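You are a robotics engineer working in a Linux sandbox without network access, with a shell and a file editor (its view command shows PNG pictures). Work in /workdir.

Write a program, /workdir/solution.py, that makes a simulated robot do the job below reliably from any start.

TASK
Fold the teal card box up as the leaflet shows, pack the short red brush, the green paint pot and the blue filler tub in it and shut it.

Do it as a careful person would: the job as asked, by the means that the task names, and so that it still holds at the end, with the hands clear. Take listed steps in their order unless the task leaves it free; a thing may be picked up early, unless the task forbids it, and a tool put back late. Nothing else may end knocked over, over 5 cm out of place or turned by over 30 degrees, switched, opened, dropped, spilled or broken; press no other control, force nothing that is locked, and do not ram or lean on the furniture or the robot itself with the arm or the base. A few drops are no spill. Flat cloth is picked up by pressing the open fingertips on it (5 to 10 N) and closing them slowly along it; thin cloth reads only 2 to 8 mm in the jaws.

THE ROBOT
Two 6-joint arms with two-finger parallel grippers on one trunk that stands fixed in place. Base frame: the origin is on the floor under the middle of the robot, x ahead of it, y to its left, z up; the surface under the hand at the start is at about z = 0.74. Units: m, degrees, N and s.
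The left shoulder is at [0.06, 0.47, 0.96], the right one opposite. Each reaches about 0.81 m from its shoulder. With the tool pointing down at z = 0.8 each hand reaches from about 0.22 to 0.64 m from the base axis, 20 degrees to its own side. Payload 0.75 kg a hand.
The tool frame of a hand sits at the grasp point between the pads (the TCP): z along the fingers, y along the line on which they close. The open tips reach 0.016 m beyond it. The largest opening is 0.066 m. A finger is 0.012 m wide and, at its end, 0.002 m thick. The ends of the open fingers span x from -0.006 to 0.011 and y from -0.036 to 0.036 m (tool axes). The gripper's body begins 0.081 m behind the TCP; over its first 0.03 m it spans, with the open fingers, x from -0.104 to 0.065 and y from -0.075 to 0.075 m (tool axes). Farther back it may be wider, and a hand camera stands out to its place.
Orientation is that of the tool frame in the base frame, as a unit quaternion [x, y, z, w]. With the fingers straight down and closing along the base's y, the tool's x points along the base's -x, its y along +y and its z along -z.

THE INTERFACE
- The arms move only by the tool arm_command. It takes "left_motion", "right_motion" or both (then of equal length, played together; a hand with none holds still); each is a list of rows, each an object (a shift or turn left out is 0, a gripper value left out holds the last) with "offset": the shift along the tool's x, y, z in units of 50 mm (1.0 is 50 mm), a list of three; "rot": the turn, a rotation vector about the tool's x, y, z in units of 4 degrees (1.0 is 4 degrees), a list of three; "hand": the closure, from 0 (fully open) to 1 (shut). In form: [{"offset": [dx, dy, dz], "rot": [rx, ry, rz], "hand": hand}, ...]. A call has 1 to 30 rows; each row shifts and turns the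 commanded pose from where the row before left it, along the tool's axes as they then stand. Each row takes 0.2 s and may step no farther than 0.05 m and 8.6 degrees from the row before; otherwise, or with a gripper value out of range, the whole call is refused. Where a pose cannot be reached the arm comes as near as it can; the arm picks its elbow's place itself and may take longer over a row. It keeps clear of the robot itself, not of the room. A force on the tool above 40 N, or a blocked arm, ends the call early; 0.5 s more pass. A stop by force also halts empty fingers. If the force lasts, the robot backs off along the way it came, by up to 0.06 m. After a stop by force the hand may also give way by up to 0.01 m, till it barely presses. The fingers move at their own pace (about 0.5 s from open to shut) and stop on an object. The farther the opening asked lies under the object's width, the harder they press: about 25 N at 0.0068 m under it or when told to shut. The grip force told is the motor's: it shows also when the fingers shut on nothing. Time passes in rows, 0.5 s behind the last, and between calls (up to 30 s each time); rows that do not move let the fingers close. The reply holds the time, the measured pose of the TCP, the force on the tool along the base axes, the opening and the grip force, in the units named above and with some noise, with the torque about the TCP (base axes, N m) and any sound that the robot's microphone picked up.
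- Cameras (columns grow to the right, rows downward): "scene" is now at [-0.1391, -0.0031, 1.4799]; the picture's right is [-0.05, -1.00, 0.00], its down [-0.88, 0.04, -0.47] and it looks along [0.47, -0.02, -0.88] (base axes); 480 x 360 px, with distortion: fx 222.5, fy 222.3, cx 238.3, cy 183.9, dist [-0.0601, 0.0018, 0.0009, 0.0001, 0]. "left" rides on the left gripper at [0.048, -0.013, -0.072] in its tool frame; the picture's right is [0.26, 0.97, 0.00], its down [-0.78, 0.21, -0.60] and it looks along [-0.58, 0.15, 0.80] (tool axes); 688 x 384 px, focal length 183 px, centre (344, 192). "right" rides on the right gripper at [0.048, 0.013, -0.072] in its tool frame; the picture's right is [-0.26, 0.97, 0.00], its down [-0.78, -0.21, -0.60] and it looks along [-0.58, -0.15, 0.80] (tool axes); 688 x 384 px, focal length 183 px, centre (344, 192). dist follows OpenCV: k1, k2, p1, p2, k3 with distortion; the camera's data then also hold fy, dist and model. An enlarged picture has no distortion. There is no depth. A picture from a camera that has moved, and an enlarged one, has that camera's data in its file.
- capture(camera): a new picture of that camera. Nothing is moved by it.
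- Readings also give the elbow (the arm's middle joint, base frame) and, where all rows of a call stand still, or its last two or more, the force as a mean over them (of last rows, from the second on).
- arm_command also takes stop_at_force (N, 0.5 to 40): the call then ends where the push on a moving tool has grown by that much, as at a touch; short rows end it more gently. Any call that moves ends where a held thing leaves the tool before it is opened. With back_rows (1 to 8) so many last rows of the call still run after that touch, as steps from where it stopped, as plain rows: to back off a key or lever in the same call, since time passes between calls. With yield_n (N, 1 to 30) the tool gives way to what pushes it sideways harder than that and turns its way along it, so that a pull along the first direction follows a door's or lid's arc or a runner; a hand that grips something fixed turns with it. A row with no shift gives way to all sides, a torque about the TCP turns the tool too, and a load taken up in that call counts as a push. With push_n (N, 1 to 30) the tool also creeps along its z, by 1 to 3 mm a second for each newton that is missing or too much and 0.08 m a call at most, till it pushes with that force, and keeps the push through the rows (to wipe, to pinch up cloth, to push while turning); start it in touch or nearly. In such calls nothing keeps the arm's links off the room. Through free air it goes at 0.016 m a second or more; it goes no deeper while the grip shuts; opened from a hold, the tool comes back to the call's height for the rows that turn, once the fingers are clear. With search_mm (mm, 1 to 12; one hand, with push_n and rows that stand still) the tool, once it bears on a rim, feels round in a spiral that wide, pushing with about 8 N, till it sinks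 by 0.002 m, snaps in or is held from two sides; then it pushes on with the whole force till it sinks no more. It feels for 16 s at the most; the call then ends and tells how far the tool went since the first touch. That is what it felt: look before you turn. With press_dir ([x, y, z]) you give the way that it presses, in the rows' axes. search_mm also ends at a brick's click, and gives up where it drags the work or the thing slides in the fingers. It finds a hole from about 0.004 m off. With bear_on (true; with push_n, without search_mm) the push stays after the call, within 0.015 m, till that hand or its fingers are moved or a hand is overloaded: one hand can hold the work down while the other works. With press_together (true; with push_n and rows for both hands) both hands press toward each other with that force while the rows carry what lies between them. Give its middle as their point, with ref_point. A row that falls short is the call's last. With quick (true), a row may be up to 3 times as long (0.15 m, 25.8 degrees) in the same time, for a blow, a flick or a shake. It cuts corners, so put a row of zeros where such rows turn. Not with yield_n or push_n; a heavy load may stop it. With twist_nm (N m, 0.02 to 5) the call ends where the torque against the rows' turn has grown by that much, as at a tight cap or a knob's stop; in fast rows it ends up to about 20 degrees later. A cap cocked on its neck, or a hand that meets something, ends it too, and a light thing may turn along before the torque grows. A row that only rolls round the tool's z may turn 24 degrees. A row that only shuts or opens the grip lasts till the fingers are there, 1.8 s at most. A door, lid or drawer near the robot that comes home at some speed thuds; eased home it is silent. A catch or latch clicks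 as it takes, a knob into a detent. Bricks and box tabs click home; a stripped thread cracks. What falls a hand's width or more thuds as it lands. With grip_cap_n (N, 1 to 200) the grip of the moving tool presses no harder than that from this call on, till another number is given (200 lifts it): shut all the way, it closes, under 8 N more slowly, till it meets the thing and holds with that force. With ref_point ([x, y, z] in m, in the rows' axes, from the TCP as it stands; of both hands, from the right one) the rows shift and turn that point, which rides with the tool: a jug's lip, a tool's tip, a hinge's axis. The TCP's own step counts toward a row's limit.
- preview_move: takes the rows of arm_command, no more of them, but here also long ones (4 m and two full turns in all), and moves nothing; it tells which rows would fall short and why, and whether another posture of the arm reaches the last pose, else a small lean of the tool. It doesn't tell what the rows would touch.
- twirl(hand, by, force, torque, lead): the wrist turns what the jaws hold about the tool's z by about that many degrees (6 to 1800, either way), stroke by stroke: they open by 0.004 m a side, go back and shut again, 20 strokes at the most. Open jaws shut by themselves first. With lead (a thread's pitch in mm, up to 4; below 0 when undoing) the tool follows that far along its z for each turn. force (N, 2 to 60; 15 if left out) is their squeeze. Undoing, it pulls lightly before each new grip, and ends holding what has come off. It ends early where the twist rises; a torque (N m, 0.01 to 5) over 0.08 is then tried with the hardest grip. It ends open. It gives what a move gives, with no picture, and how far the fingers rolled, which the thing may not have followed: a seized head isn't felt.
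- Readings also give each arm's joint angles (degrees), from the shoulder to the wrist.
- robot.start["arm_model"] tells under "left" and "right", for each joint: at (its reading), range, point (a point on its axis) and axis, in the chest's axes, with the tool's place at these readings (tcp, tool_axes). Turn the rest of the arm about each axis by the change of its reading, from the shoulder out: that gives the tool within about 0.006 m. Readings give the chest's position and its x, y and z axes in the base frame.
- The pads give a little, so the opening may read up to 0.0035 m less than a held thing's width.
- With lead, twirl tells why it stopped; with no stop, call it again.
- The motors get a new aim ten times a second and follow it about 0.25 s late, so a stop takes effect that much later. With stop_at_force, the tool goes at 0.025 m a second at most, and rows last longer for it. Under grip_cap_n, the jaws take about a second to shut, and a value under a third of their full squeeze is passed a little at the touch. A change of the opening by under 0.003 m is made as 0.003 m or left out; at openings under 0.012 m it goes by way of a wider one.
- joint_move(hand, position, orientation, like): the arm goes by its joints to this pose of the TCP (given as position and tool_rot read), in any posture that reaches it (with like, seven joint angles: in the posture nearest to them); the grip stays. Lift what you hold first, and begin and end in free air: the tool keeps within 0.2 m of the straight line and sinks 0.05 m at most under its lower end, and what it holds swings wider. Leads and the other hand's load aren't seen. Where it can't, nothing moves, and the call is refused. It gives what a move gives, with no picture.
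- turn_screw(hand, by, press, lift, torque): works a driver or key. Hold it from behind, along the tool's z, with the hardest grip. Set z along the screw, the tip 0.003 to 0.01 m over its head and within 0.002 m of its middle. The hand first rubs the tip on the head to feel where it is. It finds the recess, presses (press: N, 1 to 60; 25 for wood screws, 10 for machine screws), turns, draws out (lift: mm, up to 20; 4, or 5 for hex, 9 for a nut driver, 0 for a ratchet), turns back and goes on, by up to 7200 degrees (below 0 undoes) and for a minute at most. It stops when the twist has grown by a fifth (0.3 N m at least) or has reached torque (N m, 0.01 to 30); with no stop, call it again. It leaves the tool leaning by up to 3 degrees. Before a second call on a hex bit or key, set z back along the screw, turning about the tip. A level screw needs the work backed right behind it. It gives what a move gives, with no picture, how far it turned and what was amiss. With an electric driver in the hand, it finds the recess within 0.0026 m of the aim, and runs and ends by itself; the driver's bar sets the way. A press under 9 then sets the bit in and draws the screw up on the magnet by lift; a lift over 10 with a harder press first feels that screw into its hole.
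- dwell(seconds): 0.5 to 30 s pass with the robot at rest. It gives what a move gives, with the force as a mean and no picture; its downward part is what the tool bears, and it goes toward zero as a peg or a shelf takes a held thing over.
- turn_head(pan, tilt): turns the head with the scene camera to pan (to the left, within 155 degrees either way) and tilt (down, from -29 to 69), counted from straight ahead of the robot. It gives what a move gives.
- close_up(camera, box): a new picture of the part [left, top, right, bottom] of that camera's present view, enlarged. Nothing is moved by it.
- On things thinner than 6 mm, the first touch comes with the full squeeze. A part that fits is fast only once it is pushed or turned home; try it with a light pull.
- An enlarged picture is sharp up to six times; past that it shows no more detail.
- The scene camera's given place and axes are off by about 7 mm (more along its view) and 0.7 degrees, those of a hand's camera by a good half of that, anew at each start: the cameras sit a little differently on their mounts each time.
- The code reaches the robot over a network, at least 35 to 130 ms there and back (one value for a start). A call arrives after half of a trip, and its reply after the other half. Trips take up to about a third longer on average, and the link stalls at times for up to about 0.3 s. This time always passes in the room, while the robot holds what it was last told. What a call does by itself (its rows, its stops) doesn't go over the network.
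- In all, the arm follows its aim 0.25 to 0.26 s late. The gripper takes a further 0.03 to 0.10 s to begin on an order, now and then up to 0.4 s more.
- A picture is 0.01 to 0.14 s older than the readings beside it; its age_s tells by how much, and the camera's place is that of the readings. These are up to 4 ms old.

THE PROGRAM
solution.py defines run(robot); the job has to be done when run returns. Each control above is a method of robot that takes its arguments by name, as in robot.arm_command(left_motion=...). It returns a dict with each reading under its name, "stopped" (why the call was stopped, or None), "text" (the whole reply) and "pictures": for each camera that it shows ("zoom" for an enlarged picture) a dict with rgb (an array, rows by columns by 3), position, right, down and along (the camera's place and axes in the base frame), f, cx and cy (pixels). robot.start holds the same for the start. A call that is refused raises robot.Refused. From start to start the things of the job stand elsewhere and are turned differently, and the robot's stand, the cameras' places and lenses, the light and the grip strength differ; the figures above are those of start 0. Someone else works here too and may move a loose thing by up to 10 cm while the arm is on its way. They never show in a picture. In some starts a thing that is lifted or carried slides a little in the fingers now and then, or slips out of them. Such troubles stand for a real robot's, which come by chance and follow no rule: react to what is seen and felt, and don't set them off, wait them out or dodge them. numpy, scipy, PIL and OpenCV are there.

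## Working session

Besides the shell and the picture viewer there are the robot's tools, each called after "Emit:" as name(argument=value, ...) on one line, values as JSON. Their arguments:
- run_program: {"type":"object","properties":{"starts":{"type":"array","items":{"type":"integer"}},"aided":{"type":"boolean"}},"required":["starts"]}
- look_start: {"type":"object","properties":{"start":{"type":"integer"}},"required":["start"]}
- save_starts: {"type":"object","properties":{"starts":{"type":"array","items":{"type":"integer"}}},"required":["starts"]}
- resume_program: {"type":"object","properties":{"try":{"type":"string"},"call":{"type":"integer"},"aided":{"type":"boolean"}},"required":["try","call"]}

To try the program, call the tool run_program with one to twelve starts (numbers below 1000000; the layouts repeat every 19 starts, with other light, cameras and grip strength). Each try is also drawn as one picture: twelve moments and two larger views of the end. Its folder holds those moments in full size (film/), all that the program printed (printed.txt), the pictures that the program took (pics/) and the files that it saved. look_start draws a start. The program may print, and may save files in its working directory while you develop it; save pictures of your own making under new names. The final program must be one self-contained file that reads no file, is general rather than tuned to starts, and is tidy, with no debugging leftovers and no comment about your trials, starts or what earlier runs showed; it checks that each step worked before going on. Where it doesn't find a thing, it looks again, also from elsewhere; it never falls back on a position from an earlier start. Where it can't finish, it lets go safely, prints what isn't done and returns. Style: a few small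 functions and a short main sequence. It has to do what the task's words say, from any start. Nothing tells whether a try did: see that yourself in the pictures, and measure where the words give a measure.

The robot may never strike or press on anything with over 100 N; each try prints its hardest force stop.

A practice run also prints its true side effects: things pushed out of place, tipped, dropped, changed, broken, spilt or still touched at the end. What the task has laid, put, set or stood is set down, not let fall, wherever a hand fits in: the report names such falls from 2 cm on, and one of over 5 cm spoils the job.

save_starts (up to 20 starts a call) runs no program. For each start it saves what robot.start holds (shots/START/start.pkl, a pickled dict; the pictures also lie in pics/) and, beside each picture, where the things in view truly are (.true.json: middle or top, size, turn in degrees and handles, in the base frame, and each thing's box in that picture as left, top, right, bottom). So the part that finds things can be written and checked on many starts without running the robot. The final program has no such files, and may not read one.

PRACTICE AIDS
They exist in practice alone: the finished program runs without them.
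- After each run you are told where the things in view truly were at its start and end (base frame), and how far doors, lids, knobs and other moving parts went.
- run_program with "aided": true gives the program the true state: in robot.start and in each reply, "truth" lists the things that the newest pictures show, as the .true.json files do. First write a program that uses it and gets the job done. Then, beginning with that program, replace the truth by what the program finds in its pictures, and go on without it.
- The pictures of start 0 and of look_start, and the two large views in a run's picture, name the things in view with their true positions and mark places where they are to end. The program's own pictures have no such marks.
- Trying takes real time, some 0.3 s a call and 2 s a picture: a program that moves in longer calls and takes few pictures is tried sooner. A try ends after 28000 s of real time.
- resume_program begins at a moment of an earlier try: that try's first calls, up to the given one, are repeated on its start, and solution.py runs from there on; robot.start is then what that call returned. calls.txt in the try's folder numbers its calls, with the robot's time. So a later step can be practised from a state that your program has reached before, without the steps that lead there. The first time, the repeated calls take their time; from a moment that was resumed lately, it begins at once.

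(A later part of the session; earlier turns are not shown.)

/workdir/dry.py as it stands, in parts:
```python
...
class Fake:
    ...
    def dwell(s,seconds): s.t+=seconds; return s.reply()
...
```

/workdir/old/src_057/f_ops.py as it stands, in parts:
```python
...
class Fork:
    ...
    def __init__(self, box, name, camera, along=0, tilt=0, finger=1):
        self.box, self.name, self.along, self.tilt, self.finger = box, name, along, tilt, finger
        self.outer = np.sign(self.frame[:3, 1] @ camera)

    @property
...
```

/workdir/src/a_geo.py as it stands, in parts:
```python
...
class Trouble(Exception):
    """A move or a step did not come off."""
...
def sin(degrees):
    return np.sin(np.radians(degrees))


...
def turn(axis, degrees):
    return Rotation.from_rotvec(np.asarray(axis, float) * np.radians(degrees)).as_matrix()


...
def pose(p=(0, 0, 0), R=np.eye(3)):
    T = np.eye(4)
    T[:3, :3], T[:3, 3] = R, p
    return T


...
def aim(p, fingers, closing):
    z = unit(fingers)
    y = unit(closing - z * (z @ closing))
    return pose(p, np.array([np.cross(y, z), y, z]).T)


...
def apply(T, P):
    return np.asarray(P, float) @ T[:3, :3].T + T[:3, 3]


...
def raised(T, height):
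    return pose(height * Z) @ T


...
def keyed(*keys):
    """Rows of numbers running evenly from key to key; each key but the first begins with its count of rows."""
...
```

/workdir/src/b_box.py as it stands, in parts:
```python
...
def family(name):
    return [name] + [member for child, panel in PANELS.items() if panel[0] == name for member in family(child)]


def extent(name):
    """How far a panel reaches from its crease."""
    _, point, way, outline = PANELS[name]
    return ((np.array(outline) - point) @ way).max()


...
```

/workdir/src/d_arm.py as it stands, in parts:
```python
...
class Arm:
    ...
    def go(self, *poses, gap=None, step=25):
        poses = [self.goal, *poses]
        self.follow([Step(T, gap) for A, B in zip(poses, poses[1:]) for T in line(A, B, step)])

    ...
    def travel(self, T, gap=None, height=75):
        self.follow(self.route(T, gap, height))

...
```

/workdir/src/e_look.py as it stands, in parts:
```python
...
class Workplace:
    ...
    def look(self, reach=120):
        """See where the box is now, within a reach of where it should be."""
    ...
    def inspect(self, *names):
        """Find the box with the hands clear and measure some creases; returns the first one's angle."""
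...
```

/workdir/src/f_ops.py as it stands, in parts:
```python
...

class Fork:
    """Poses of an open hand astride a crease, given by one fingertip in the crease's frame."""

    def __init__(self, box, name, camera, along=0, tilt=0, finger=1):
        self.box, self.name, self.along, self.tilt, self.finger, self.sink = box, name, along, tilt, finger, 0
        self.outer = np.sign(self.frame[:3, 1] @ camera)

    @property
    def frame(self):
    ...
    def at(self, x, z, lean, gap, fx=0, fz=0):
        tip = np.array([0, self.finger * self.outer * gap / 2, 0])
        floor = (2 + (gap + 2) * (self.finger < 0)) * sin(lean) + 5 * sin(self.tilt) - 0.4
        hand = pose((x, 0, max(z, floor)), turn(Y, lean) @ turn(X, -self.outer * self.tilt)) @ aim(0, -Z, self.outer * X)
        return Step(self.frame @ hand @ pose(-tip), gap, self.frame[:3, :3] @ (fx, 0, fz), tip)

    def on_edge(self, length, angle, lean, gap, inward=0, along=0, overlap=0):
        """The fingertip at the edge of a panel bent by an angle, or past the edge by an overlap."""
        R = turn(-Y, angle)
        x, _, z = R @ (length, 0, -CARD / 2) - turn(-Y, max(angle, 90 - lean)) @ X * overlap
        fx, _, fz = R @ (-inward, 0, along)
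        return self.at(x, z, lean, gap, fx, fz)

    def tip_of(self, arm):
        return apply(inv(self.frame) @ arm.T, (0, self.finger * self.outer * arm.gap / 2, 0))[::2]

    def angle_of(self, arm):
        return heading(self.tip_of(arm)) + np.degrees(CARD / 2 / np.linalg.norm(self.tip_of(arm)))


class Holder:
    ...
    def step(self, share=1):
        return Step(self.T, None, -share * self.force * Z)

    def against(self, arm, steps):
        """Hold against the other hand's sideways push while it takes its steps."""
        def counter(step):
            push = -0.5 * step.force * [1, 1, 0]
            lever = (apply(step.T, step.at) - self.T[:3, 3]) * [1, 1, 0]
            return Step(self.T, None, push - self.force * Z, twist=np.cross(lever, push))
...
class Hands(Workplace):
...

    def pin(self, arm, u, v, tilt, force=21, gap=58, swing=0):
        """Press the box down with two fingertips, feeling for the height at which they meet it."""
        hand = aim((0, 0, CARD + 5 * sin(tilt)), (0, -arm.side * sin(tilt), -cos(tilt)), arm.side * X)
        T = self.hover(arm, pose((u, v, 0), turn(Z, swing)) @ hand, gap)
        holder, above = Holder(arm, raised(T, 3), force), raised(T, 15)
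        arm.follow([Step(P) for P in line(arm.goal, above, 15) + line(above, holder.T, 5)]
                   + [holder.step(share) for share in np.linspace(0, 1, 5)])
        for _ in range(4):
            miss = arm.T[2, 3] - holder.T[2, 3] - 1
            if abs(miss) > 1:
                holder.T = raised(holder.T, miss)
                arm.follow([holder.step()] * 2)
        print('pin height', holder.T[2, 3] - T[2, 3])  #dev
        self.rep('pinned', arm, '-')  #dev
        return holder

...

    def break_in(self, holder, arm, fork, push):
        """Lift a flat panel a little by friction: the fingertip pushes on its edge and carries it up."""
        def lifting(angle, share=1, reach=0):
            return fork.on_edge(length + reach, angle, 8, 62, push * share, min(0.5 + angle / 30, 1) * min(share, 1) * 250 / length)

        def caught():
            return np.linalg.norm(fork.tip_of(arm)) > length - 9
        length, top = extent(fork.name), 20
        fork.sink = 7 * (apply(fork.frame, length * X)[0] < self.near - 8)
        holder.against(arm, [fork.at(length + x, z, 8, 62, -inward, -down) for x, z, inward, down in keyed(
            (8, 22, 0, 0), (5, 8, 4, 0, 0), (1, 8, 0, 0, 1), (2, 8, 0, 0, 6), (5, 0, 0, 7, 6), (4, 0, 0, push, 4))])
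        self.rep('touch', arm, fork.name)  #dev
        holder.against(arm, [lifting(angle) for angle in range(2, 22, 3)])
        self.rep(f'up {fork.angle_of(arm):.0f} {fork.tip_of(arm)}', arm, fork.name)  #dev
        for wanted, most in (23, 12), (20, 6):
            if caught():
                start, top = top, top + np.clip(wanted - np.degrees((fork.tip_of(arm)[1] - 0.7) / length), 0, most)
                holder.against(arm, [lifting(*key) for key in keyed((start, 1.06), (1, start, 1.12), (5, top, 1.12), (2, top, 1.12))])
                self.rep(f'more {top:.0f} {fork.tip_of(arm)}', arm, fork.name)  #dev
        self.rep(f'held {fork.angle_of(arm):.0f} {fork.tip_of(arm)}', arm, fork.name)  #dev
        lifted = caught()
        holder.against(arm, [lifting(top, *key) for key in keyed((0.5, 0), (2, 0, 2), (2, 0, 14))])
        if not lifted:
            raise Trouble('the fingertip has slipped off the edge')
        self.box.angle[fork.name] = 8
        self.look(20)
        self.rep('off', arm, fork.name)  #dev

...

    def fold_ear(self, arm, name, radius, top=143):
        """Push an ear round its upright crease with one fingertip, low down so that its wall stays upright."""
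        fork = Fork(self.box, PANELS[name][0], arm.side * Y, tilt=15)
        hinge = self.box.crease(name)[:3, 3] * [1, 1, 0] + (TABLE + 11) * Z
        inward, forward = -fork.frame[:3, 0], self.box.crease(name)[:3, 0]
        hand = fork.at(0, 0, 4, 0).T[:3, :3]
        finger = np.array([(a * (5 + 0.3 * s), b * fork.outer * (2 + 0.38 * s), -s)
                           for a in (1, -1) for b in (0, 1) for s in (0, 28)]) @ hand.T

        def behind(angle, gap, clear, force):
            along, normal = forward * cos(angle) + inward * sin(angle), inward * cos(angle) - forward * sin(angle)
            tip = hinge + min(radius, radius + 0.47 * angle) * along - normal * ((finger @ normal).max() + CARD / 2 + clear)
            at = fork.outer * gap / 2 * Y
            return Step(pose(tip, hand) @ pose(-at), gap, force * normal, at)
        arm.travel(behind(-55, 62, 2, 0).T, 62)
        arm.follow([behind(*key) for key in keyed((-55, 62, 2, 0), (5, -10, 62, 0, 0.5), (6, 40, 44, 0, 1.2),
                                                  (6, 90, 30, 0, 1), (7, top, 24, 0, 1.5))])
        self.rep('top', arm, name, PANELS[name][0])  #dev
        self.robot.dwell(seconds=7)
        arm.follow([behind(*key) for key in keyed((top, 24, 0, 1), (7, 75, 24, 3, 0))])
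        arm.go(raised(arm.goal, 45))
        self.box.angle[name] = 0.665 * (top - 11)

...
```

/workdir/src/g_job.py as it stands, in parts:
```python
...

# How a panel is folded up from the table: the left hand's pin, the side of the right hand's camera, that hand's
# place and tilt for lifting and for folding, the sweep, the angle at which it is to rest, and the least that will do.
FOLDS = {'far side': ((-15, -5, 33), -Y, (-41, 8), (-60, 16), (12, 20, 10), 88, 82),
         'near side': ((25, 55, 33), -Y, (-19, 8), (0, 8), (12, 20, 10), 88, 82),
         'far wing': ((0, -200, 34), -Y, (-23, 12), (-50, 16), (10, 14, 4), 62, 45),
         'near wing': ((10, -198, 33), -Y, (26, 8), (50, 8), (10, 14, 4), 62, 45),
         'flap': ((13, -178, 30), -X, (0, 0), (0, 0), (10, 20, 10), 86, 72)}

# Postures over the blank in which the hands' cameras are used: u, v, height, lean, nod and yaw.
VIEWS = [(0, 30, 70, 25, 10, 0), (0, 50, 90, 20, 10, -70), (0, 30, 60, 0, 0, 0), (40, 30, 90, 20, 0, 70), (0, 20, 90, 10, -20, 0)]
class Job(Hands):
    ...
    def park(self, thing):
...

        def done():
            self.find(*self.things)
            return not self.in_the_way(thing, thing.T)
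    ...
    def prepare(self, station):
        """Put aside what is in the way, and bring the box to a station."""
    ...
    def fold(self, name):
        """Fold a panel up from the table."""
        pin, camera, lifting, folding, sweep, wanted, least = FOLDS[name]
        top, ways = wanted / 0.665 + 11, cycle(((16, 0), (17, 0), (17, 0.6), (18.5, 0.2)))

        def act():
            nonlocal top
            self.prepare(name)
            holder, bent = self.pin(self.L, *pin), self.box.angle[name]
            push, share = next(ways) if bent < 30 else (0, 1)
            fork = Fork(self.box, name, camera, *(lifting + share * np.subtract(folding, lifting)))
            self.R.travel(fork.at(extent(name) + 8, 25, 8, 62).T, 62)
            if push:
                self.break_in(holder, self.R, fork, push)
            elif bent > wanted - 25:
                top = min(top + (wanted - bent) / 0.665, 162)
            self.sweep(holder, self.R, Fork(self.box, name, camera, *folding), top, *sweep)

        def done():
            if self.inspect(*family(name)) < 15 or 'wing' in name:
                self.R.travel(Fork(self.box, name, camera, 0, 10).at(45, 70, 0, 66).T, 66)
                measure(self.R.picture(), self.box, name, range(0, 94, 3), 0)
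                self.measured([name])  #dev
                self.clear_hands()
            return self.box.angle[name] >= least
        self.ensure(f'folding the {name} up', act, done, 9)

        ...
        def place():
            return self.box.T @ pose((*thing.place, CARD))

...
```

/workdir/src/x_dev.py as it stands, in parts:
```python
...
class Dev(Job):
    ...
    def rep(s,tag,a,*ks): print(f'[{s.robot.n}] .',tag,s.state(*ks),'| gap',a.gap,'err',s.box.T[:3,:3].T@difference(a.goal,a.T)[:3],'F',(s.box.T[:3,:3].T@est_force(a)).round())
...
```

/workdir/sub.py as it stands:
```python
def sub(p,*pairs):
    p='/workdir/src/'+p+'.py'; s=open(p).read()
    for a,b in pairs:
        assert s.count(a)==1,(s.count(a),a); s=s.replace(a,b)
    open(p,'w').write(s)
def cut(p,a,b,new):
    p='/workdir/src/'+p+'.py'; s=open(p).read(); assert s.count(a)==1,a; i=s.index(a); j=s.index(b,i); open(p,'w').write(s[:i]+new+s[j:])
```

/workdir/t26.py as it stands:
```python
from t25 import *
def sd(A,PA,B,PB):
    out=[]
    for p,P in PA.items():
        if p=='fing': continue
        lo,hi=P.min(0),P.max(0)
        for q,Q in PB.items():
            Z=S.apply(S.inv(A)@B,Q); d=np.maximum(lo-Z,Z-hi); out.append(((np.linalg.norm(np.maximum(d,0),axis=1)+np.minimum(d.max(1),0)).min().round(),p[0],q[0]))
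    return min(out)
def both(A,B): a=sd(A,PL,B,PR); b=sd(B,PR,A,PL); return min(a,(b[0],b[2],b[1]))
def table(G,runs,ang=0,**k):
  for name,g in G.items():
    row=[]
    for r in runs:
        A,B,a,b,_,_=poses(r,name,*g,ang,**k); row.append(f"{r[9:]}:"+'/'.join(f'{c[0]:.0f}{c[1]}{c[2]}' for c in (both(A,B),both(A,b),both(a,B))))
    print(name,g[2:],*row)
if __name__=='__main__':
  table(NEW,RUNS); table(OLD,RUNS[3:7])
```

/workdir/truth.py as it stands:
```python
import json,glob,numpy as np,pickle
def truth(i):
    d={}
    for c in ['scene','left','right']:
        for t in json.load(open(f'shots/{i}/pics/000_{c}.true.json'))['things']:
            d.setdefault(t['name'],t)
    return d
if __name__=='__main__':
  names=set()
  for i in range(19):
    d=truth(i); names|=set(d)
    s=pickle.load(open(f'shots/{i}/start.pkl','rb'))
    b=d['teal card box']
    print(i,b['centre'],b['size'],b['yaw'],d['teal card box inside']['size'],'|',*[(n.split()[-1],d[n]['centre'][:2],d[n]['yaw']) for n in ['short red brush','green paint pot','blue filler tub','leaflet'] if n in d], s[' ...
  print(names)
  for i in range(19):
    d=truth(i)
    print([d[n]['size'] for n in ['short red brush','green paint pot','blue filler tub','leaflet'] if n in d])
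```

```bash
cd /workdir && cp -r src old/src_066 && cat dry.py | cut -c1-220 && cat t27.py | cut -c1-220
```

```text
#!/usr/bin/env python3
"""dry.py start [-v]: kinematic run of solution.py with clearance checks per call"""
import sys,pickle,numpy as np
from scipy.spatial import cKDTree
from scipy.spatial.transform import Rotation
import solution as S
from truth import truth
def cube(x,y,s,d=8):
    g=[np.linspace(a,b,max(2,int((b-a)/d)+1)) for a,b in (x,y,s)]; P=np.stack(np.meshgrid(*g,indexing='ij'),-1)
    m=np.ones(P.shape[:3],bool); m[1:-1,1:-1,1:-1]=0; return P[m]*[1,1,-1]
def body(side): return np.vstack([cube((-25,25),(-75,75),(97,125)),cube((15,63),(-25-13*side,25-13*side),(72,115)),cube((-107,0),(-25,25),(122,170)),cube((-30,30),(-35,35),(125,240))])
BODY={1:body(1),-1:body(-1)}
def fingers(gap):
    P=[]
    for s in np.arange(0,97,4.):
        w=min(5+.3*s,25); t=min(2+.38*s,30)
        for x in np.linspace(-w,w,5):
            for y in (0,t): P+=[(x,gap/2+y,-s),(x,-gap/2-y,-s)]
    return np.array(P)
def box_cloud(box):
    out={}
    for n,(_,_,_,o) in S.PANELS.items():
        o=np.array(o,np.float32); g=np.stack(np.meshgrid(np.arange(o[:,0].min(),o[:,0].max(),5),np.arange(o[:,1].min(),o[:,1].max(),5)),-1).reshape(-1,2)
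        g=np.array([p for p in g if S.cv2.pointPolygonTest(o,(float(p[0]),float(p[1])),False)>=0]+[a+(b-a)*t for a,b in zip(o,np.roll(o,1,0)) for t in np.linspace(0,1,20)])
        out[n]=np.c_[g,np.full(len(g),1.4)]
    return out
CLOUD=box_cloud(None)
class Fake:
    Refused=RuntimeError
    def __init__(s,n):
        s.start=pickle.load(open(f'shots/{n}/start.pkl','rb')); s.start['truth']=list(truth(n).values()); s.steps=[]; s.t=0; s.arms={}; s.gap={'left':66,'right':66}; s.n=0
    def reply(s):
        r={'stopped':None,'time_s':s.t,'text':'','heard':'click'}
        for n,a in s.arms.items():
            T=a.chain(a.aimed)[0]@S.inv(S.TIP)
            r.update({n+'_position':T[:3,3]/1000,n+'_tool_rot':Rotation.from_matrix(T[:3,:3]).as_quat(),n+'_joint angles':np.insert(a.aimed,2,0),n+'_finger_gap':max(s.gap[n],HELD[n])/1000,n+'_contact_force':[0,0,0],n+'_g
        return r
    def arm_command(s,**k):
        s.t+=0.7+0.2*max(len(v) for a,v in k.items() if a.endswith('motion'))
        if s.steps:
            W={}
            def low(k,v,info=''):
                if k not in W or v<W[k][0]: W[k]=(v,info)
            box=DEV[0].box; cl={n:S.apply(box.panel(n),P) for n,P in CLOUD.items()}; names=np.concatenate([[n]*len(P) for n,P in cl.items()]); tree=cKDTree(np.vstack(list(cl.values())))
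            for a,T,gap,q in s.steps[::-1][::1 if len(s.steps)<8 else 3][::-1]:
                if gap is not None: s.gap[a.name]=gap
                B=S.apply(T,BODY[a.side]); F=S.apply(T,fingers(s.gap[a.name])); o=s.arms['left' if a.name=='right' else 'right']; O=S.apply(o.goal,np.vstack([BODY[o.side],fingers(s.gap[o.name])])); A=np.vstack([B,F])
                low('hands',cKDTree(O).query(A)[0].min()); low('platform',np.maximum(A[:,0]-175,A[:,2]-833).min()); low('table',B[:,2].min()-740)
                dd,ii=tree.query(B); low('body-box',dd.min(),names[ii[dd.argmin()]])
                for t in DEV[0].things:
                    if t.T is not None and t is not DEV[0].carried: low('thing',np.maximum(np.linalg.norm(A[:,None,:2]-t.spine(t.T),axis=-1).min(1)-t.width/2,A[:,2]-t.T[2,3]-t.height).min(),t.name)
                dd,ii=STAND.query(A); low('leaflet',dd.min(),str(STAND.data[ii[dd.argmin()]].round()))
                low('reach',600-np.linalg.norm(T[:3,3]-216*T[:3,2]-[60,470*a.side,960])); low('J5',min(q[4],126-q[4])); low('J46',175-max(abs(q[3]),abs(q[5]))); low('maxx',600-A[A[:,2]<900,0].max(initial=0))
            lim=dict(hands=11,platform=18,table=15,reach=8,J5=13,J46=8,maxx=-999,thing=5,leaflet=14); lim['body-box']=8
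            bad={k:v for k,v in W.items() if v[0]<lim[k] or '-v' in sys.argv}
            import inspect
            if bad: S.print('  !!',a.name,'/'.join(f'{f.function}:{f.lineno}' for f in inspect.stack()[3:8] if f.function not in('follow','against','ensure','work','act','<module>')),' '.join(f'{k}={v[0]:.0f}{v[1]}' for 
        for a,T,gap,q in s.steps:
            if gap is not None: s.gap[a.name]=gap
        s.steps=[]; return s.reply()
    def joint_move(s,**k): s.t+=2; return s.reply()
    def turn_head(s,**k): return s.reply()
    def dwell(s,seconds): s.t+=seconds; return s.reply()
    def capture(s,camera): return {'pictures':{camera:s.start['pictures'][camera]}}
    def close_up(s,camera,box): return {'pictures':{'zoom':s.start['pictures'][camera]}}
DEV=[]; N=int(sys.argv[1]); fake=Fake(N); S.RESUME=None; S.STOP=99; TR=truth(N); HELD={'left':0,'right':0}
def stand(x,y,yaw):
    P=[(-85+150*t,v,265*t) for t in np.linspace(0,1,50) for v in np.linspace(-210,210,70)]+[(-85+a*162+b*107,v,195*b) for a in np.linspace(0,1,25) for b in np.linspace(0,1-a,25) for v in(-120,120)]+[(u,v,2) for u in np.l
    return S.apply(S.on_table(x,y,yaw+90),P)
LF=pickle.load(open('stands.pkl','rb')).get(N%19,{}).get(False,(700,50,-90))
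STAND=cKDTree(np.vstack([stand(*LF),stand(*{17:(582,-330),5:(580,-530),9:(578,-530),4:(626,-360)}.get(N%19,(LF[0]-20,-450)),90)]))
old=S.Arm.command_for
def cf(a,step):
    r=old(a,step); fake.steps.append((a,step.T,step.gap,a.aimed)); return r
S.Arm.command_for=cf
D=S.Dev
def bearings(d):
    fake.arms={'left':d.L,'right':d.R}; d.clear_hands(); d.box.T=S.true_box(TR).T; pic=S.Picture(fake.start['pictures']['scene']); fit=S.locate_camera(pic,pic.T,d.box,(8,5,3,2,2))
    if fit: pic.T=fit[0]
    d.near,d.left=S.table_edges(pic); S.print('edges',d.near,d.left)
    for t in d.things: q=TR[S.ITEM[t.name]]; t.T=S.on_table(*np.array(q['centre'][:2])*1000,q['yaw'])
D.get_bearings=bearings
for n in 'look rep snap mark find'.split(): setattr(D,n,lambda *a,**k:None)
D.inspect=lambda d,*n:d.box.angle[n[0]]; S.measure=lambda *a:None; S.Thing.find=lambda *a:None; S.Arm.picture=S.Arm.find_mount=lambda a:None; D.measured=lambda *a:None; S.Arm.calibrate=lambda a,b:a.views.append(0); D.rec
_c,_g,_a=D.carry,D.grip_wall,D.astride
def carry(d,thing,T,nod,to):
    S.print('   carry',thing.name,T[:2,3],S.heading(T[:3,0]),'nod',nod,'->',to[:2,3]); HELD['left']=thing.width-1; d.carried=thing; _c(d,thing,T,nod,to); d.carried=None; thing.T=to; HELD['left']=0
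def grip(d,arm,*a): HELD[arm.name]=3; h=_g(d,arm,*a); HELD[arm.name]=0; return h
def astride(d,arm,wall,lid,*a):
    d.box.angle.update({'back wall':max(wall,41),'lid':lid}); return _a(d,arm,wall,lid,*a)
D.carry,D.grip_wall,D.astride,D.carried=carry,grip,astride,None
d=D(fake); DEV.append(d); fake.arms={'left':d.L,'right':d.R}
try: S.work(d)
except Exception:
    import traceback; S.print(traceback.format_exc()[-700:])
O=[l for l in S.OUT if not l.startswith(('left e','right e','hand sees','span'))]; O=[l for l,m in zip(O,O[1:]+['==']) if not(l.strip().startswith('==') and not m.startswith('  !!'))]
print('#####',N); print(''.join(l for l in dict.fromkeys(O) if '-c' in sys.argv or not l.startswith(('   carry','edges')))[:2500],'time',round(fake.t))
from t26 import *
def table(G,runs,**k):
  for name,g in G:
    row=[]
    for r in runs:
        c=[both(*poses(r,name,*g,ang,**k)[:2]) for ang in (0,28)]; row.append('/'.join(f'{x[0]:.0f}{x[1]}{x[2]}' for x in c))
    print(name,g[0],g[2:],*row)
RS=[r for r in RUNS if r[9:] in('140','142','150','79','81')]
table(NEW.items(),RS)
print()
table([('far side',((-15,-5,33),-Y,a,8)) for a in(-27,-41)]+[('near side',((25,55,33),-Y,a,8)) for a in(-33,-19)]+[('far wing',((0,-200,34),-Y,a,12)) for a in(-16,-24)]+[('near wing',((10,-198,33),-Y,a,t)) for a,t in((12
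```

```bash
cd /workdir && cat > e.py <<'EOF'
from sub import *
sub('f_ops',
 ("self.box, self.name, self.along, self.tilt, self.finger, self.sink = box, name, along, tilt, finger, 0\n",
  "self.box, self.name, self.along, self.tilt, self.finger = box, name, along, tilt, finger\n        self.swing = self.sink = 0\n"),
 ("""        hand = pose((x, 0, max(z, floor)), turn(Y, lean) @ turn(X, -self.outer * self.tilt)) @ aim(0, -Z, self.outer * X)
""","""        R = turn(Z, -self.outer * self.swing) @ turn(Y, lean) @ turn(X, -self.outer * self.tilt)
        hand = pose((x, 0, max(z, floor)), R) @ aim(0, -Z, self.outer * X)
"""))
cut('f_ops',"    def break_in(self","    def fold_ear(self",'''    def pry(self, holder, arm, fork, push):
        """Get a fingertip under a flat panel: one of its corners is pushed against the edge and rocked up, carrying
        the edge along, while the other stays on the table and is then swung into the gap."""
        def rocking(*keys):
            steps = []
            for x, z, fork.tilt, fork.swing, inward, down in keyed(*keys):
                steps.append(fork.at(length + x, z, LEAN, 62, -inward, -down))
            return steps
        length = extent(fork.name)
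        fork.sink = 7 * (apply(fork.frame, length * X)[0] < self.near - 8)
        arm.travel(rocking((9, 24, 4, 14, 0, 0))[0].T, 62)
        holder.against(arm, rocking((9, 22, 4, 14, 0, 0), (5, 9, 4, 4, 14, 0, 0), (1, 9, 0, 4, 14, 0, 1), (2, 9, 0, 4, 14, 0, 5),
                                    (5, 2, 0, 4, 14, 7, 5), (3, 2, 0, 4, 14, push, 4)))
        self.rep('touch', arm, fork.name)  #dev
        holder.against(arm, rocking((2, 0, 4, 14, push, 4), (7, 1, 0, 27, 14, push, 4)))
        self.rep('rocked', arm, fork.name)  #dev
        holder.against(arm, rocking((1, 0, 27, 14, push, 4), (5, -1, 0, 27, -1, push, 3)))
        self.rep('swung', arm, fork.name)  #dev
        fork.sink = 0

    def sweep(self, holder, arm, fork, top, overlap, lean, hold):
        """Fold a panel over with the fingertip that is under its edge, and hold it there while the crease sets."""
        def behind(angle, along):
            return fork.on_edge(length, angle, lean, 24, 0, along, overlap)
        length = extent(fork.name)
        holder.against(arm, [fork.on_edge(length, *key) for key in keyed(
            (7, LEAN, 62, 13, 0, 3), (3, 14, LEAN, 62, 13, 3, 4), (4, 32, LEAN, 60, 11, 5, 7))])
        self.rep(f'held {fork.angle_of(arm):.0f} {fork.tip_of(arm)}', arm, fork.name)  #dev
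        if fork.tip_of(arm)[0] < 10 and self.box.angle[fork.name] < 30:
            raise Trouble('the fingertip has slipped off the edge')
        self.box.angle[fork.name] = 50
        holder.against(arm, [fork.on_edge(length, *key) for key in keyed(
            (36, LEAN, 60, 9, 5, 8), (4, 58, 10, 50, 2, 4, overlap), (5, 85, 14, 36, 0, 4.5, overlap), (10, top - 4, lean, 24, 0, 6, overlap))])
        self.box.angle[fork.name] = aimed = top - 4
        self.look(20)
        self.rep(f'top {fork.angle_of(arm):.0f}/{top:.0f}', arm, fork.name)  #dev
        for _ in range(3):
            if abs(top - fork.angle_of(arm)) > 2:
                aimed += np.clip(top - fork.angle_of(arm), -8, 12)
                holder.against(arm, [behind(aimed, 6)] * 2)
                self.rep(f'top {fork.angle_of(arm):.0f}', arm, fork.name)  #dev
        self.robot.dwell(seconds=hold)
        holder.against(arm, [behind(*key) for key in keyed((top, 5), (7, 0.55 * top, 0))])
        arm.go(raised(arm.goal, 40))
        self.box.angle.update({**dict.fromkeys(family(fork.name), -18), fork.name: 0.665 * (top - 11)})

''')
sub('f_ops',("class Fork:","LEAN = 9\n\n\nclass Fork:"))
cut('g_job',"# How a panel is folded up","# Postures over","""# How a panel is folded up from the table: the left hand's pin, the side of the right hand's camera, that hand's
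# place along the crease, the sweep, the angle at which the panel is to rest, and the least that will do.
FOLDS = {'far side': ((-15, -5, 33), -Y, -45, (12, 20, 10), 88, 82),
         'near side': ((25, 55, 33), -Y, -15, (12, 20, 10), 88, 82),
         'far wing': ((0, -200, 34), -Y, -28, (10, 14, 4), 62, 45),
         'near wing': ((10, -198, 33), -Y, 28, (10, 14, 4), 62, 45),
         'flap': ((13, -178, 30), -X, 0, (10, 20, 10), 86, 72)}

""")
cut('g_job',"        pin, camera, lifting, folding","        def done():\n            if self.inspect(*family","""        pin, camera, along, sweep, wanted, least = FOLDS[name]
        top, pushes = wanted / 0.665 + 11, cycle((13, 15, 17))

        def act():
            nonlocal top
            self.prepare(name)
            holder, bent, fork = self.pin(self.L, *pin), self.box.angle[name], Fork(self.box, name, camera, along)
            if bent > wanted - 25:
                top = min(top + (wanted - bent) / 0.665, 162)
            self.pry(holder, self.R, fork, next(pushes))
            self.sweep(holder, self.R, fork, top, *sweep)

""")
sub('f_ops',("force=21, gap=58","force=19, gap=58"),("push = -0.5 * step.force","push = -0.6 * step.force"))
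EOF
python3 e.py && ./mk 99 && (./dry.py 3 & ./dry.py 5 & ./dry.py 0 & wait) | cut -c1-200
```

```text
##### 0
pin height 3.0
pin height -1.0
  !! left pry:1000 platform=13 q [ 45.  53.  70.  39.  41. -77.]
  !! left pry:1003 platform=8 q [ 45.  53.  70.  39.  41. -77.]
  !! left pry:1005 platform=10 J5=7 q [ 45.  53.  70.  39.  41. -77.]
  !! left sweep:1014 J5=9 q [ 45.  53.  70.  39.  41. -77.]
  !! left sweep:1020 J5=6 q [ 45.  53.  70.  39.  41. -77.]
  !! left sweep:1028 J5=6 q [ 45.  53.  70.  39.  41. -77.]
  !! left sweep:1031 J5=6 q [ 45.  53.  70.  39.  41. -77.]
  !! right go:603/sweep:1032 J5=10 q [ 61.  22. 114. -25.  12.  -7.]
  !! left pry:1000 platform=13 q [ 54.  61.  53.  29.  42. -54.]
  !! left pry:1003 platform=11 J5=2 q [ 54.  61.  53.  29.  42. -54.]
  !! left pry:1005 platform=14 J5=6 q [ 54.  61.  53.  29.  42. -54.]
  !! left sweep:1014 J5=12 q [ 54.  61.  53.  29.  42. -54.]
  !! left sweep:1020 J5=9 q [ 54.  61.  53.  29.  42. -54.]
  !! left sweep:1028 J5=9 q [ 54.  61.  53.  29.  42. -54.]
  !! left sweep:1031 J5=8 q [ 54.  61.  53.  29.  42. -54.]
  !! right go:603/sweep:1032 J5=8 q [ 51.  13. 133.  55.   9. -96.]
  !! left pry:1003 J5=5 q [ 53.  59.  56.  26.  43. -53.]
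  !! left pry:1005 J5=7 q [ 53.  59.  56.  26.  43. -53.]
  !! left sweep:1020 J5=8 q [ 53.  59.  56.  26.  43. -53.]
  !! left sweep:1028 J5=8 q [ 53.  59.  56.  26.  43. -53.]
folding the flap up: the right hand cannot reach [ 381. -196.  771.]
  !! right clear_hands:737/fold:1361 J5=7 J46=3 q [ 48.  15. 131. -82.   8. 133.]
  !! right clear_hands:739/fold:1361 J5=12 q [ 12. -16. 130.   0.  67.  12.]
 time 898
##### 5
pin height 2.0
pin height 3.0
pin height -1.0
  !! left pry:1000 platform=13 q [ 45.  53.  70.  39.  41. -77.]
  !! left pry:1003 platform=8 q [ 45.  53.  70.  39.  41. -77.]
  !! left pry:1005 platform=10 J5=7 q [ 45.  53.  70.  39.  41. -77.]
  !! left sweep:1014 J5=9 q [ 45.  53.  70.  39.  41. -77.]
  !! left sweep:1020 J5=6 q [ 45.  53.  70.  39.  41. -77.]
  !! left sweep:1028 J5=6 q [ 45.  53.  70.  39.  41. -77.]
  !! left sweep:1031 J5=6 q [ 45.  53.  70.  39.  41. -77.]
  !! right go:603/sweep:1032 J5=10 q [ 61.  22. 114. -25.  12.  -7.]
  !! left pry:1000 platform=13 q [ 54.  61.  53.  29.  41. -54.]
  !! left pry:1003 platform=11 J5=2 q [ 54.  61.  53.  29.  41. -54.]
  !! left pry:1005 platform=14 J5=6 q [ 54.  61.  53.  29.  41. -54.]
  !! left sweep:1014 J5=12 q [ 54.  61.  53.  29.  41. -54.]
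  !! left sweep:1020 J5=9 q [ 54.  61.  53.  29.  41. -54.]
  !! left sweep:1028 J5=9 q [ 54.  61.  53.  29.  41. -54.]
  !! left sweep:1031 J5=8 q [ 54.  61.  53.  29.  41. -54.]
  !! right go:603/sweep:1032 J5=8 q [ 51.  13. 133.  55.   9. -96.]
  !! left pry:1003 J5=5 q [ 53.  59.  57.  26.  43. -53.]
  !! left pry:1005 J5=7 q [ 53.  59.  57.  26.  43. -53.]
  !! left sweep:1020 J5=8 q [ 53.  59.  57.  26.  43. -53.]
  !! left sweep:1028 J5=8 q [ 53.  59.  57.  26.  43. -53.]
folding the flap up: the right hand cannot reach [ 381. -196.  771.]
  !! right clear_hands:737/fold:1361 J5=7 J46=2 q [ 48.  15. 131. -82.   8. 133.]
  !! right clear_hands:739/fold:1361 J5=12 q [ 12. -16. 130.   0.  67.  12.]
 time 951
##### 3
pin height 2.0
pin height -1.0
  !! right travel:616/pry:999 platform=15 q [ 66.  36.  93. -12.  46.   2.]
  !! left pry:1000 platform=11 q [ 45.  53.  70.  39.  41. -77.]
  !! left pry:1003 platform=8 J5=12 q [ 45.  53.  70.  39.  41. -77.]
  !! left pry:1005 platform=10 J5=6 q [ 45.  53.  70.  39.  41. -77.]
  !! left sweep:1014 J5=9 q [ 45.  53.  70.  39.  41. -77.]
  !! left sweep:1020 J5=6 q [ 45.  53.  70.  39.  41. -77.]
  !! left sweep:1028 J5=6 q [ 45.  53.  70.  39.  41. -77.]
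  !! left sweep:1031 J5=6 q [ 45.  53.  70.  39.  41. -77.]
  !! right go:603/sweep:1032 J5=10 q [ 62.  22. 114. -25.  12.  -7.]
pin height 3.0
  !! right travel:616/pry:999 platform=12 q [ 58.  23. 119. -14.  32.  -6.]
  !! left pry:1000 hands=9 platform=9 q [ 55.  63.  49.  27.  43. -51.]
  !! left pry:1003 hands=9 platform=9 J5=-2 q [ 55.  63.  49.  27.  43. -51.]
  !! left pry:1005 platform=12 J5=-11 q [ 55.  63.  49.  27.  43. -51.]
  !! left sweep:1014 J5=-13 q [ 55.  63.  49.  27.  43. -51.]
  !! left sweep:1020 J5=-13 q [ 55.  63.  49.  27.  43. -51.]
  !! left sweep:1028 J5=-10 q [ 55.  63.  49.  27.  43. -51.]
  !! left sweep:1031 J5=-10 q [ 55.  63.  49.  27.  43. -51.]
  !! right go:603/sweep:1032 J5=-9 q [  50.   12.  135. -120.   -9.   78.]
  !! right clear_hands:739/fold:1361 J5=-15 q [ 12. -16. 130.   0.  67.  12.]
  !! left pry:1003 J5=4 q [ 54.  61.  53.  25.  44. -51.]
  !! left pry:1005 J5=7 q [ 54.  61.  53.  25.  44. -51.]
  !! left sweep:1020 J5=8 q [ 54.  61.  53.  25.  44. -51.]
  !! left sweep:1028 J5=8 J46=3 q [ 54.  61.  53.  25.  44. -51.]
folding the flap up: the right hand cannot reach [ 379. -198.  772.]
  !! right clear_hands:737/fold:1361 J5=7 J46=0 q [ 47.  14. 133. -89.   7. 139.]
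  !! right clear_hands:739/fold:1361 J5=11 q [ 12. -16. 130.   0.  67.  12.]
 time 916
```

```bash
cd /workdir && cat > e.py <<'EOF'
from sub import *
sub('f_ops',("+ 5 * sin(self.tilt) - 0.4","+ 5 * abs(sin(self.tilt)) - 0.4"))
cut('f_ops',"    def pry(self","        self.box.angle[fork.name] = aimed = top - 4",'''    def pry(self, holder, arm, fork, push):
        """Get a fingertip under a flat panel: one of its corners is pushed against the edge and rocked up, carrying
        the edge along, while the other stays on the table and is then swung into the gap."""
        def rocking(*keys):
            steps = []
            for x, z, rocked, swing, inward, down in keyed(*keys):
                fork.tilt, fork.swing = rocked * tilt, swing * np.sign(tilt)
                steps.append(fork.at(length + x, z, LEAN, 62, -inward, -down))
            return steps
        length, tilt = extent(fork.name), fork.tilt
        fork.sink = 7 * (apply(fork.frame, length * X)[0] < self.near - 8)
        arm.travel(rocking((9, 24, 0.1, 12, 0, 0))[0].T, 62)
        holder.against(arm, rocking((9, 22, 0.1, 12, 0, 0), (5, 9, 4, 0.1, 12, 0, 0), (1, 9, 0, 0.1, 12, 0, 1), (2, 9, 0, 0.1, 12, 0, 5),
                                    (5, 2, 0, 0.1, 12, 7, 5), (3, 2, 0, 0.1, 12, push, 4)))
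        self.rep('touch', arm, fork.name)  #dev
        holder.against(arm, rocking((2, 0, 0.1, 12, push, 4), (7, 1, 0, 1, 12, push, 4)))
        self.rep('rocked', arm, fork.name)  #dev
        holder.against(arm, rocking((1, 0, 1, 12, push, 4), (5, -1, 0, 1, -1, push, 3)))
        self.rep('swung', arm, fork.name)  #dev
        fork.sink = 0

    def sweep(self, holder, arm, fork, top, overlap, lean, hold):
        """Fold a panel over with the fingertip that is under its edge, and hold it there while the crease sets."""
        def behind(angle, along):
            return fork.on_edge(length, angle, lean, 24, 0, along, overlap)

        def folding(angle, *key):
            fork.tilt = tilt * np.interp(angle, (36, 85), (1, 0.65))
            return fork.on_edge(length, angle, *key)
        length, tilt = extent(fork.name), fork.tilt
        holder.against(arm, [folding(*key) for key in keyed(
            (7, LEAN, 62, 13, 0, 3), (3, 14, LEAN, 62, 13, 3, 4), (4, 32, LEAN, 60, 11, 5, 7))])
        self.rep(f'held {fork.angle_of(arm):.0f} {fork.tip_of(arm)}', arm, fork.name)  #dev
        if fork.tip_of(arm)[0] < 10 and self.box.angle[fork.name] < 30:
            raise Trouble('the fingertip has slipped off the edge')
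        self.box.angle[fork.name] = 50
        holder.against(arm, [folding(*key) for key in keyed(
            (36, LEAN, 60, 9, 5, 8), (4, 58, 10, 50, 2, 4, overlap), (5, 85, 14, 36, 0, 4.5, overlap), (10, top - 4, lean, 24, 0, 6, overlap))])
''')
cut('g_job',"# How a panel is folded up","# Postures over","""# How a panel is folded up from the table: the left hand's pin, the side of the right hand's camera with that hand's
# place along the crease and its tilt, the sweep, the angle at which the panel is to rest, and the least that will do.
FOLDS = {'far side': ((-15, -5, 33), (-Y, -54, 25), (12, 20, 10), 88, 82),
         'near side': ((25, 55, 33), (-Y, -6, 20), (12, 18, 10), 88, 82),
         'far wing': ((0, -200, 34), (-Y, -42, 25), (10, 14, 4), 62, 45),
         'near wing': ((10, -198, 33), (-Y, 40, 19), (10, 12, 4), 62, 45),
         'flap': ((13, -178, 30), (-X, 0, -22), (10, 20, 10), 86, 72)}

""")
sub('g_job',("pin, camera, along, sweep, wanted","pin, place, sweep, wanted"),("Fork(self.box, name, camera, along)","Fork(self.box, name, *place)"),
 ("Fork(self.box, name, camera, 0, 10)","Fork(self.box, name, place[0], 0, 10)"))
EOF
python3 e.py && ./mk 99 && (./dry.py 3 & ./dry.py 0 & wait) | cut -c1-200
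```

```text
##### 0
pin height 3.0
pin height -1.0
  !! left pry:1001 platform=14 q [ 45.  53.  70.  39.  41. -77.]
  !! left pry:1004 platform=13 q [ 45.  53.  70.  39.  41. -77.]
  !! left pry:1006 platform=13 q [ 45.  53.  70.  39.  41. -77.]
  !! left pry:1001 platform=14 q [ 54.  61.  53.  29.  42. -54.]
  !! left pry:1004 platform=14 J5=11 q [ 54.  61.  53.  29.  42. -54.]
  !! left pry:1006 platform=16 J5=7 q [ 54.  61.  53.  29.  42. -54.]
  !! left sweep:1019 J5=10 q [ 54.  61.  53.  29.  42. -54.]
  !! left sweep:1025 J5=13 q [ 54.  61.  53.  29.  42. -54.]
 time 902
##### 3
pin height 2.0
pin height -1.0
  !! right travel:616/pry:1000 platform=15 q [ 65.  36.  94. -12.  48.  -0.]
  !! left pry:1001 platform=12 q [ 45.  53.  70.  39.  41. -77.]
  !! left pry:1004 platform=11 q [ 45.  53.  70.  39.  41. -77.]
  !! left pry:1006 platform=13 q [ 45.  53.  70.  39.  41. -77.]
pin height 3.0
  !! right travel:616/pry:1000 platform=13 q [ 58.  22. 120. -14.  33.  -9.]
  !! left pry:1001 hands=10 platform=10 q [ 55.  63.  49.  27.  43. -51.]
  !! left pry:1004 hands=10 platform=12 J5=8 q [ 55.  63.  49.  27.  43. -51.]
  !! left pry:1006 platform=14 J5=5 q [ 55.  63.  49.  27.  43. -51.]
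  !! left sweep:1019 J5=10 q [ 55.  63.  49.  27.  43. -51.]
  !! left sweep:1025 J5=12 q [ 55.  63.  49.  27.  43. -51.]
 time 920
```

```bash
cd /workdir && ./mk 4
```

```text
(no output)
```

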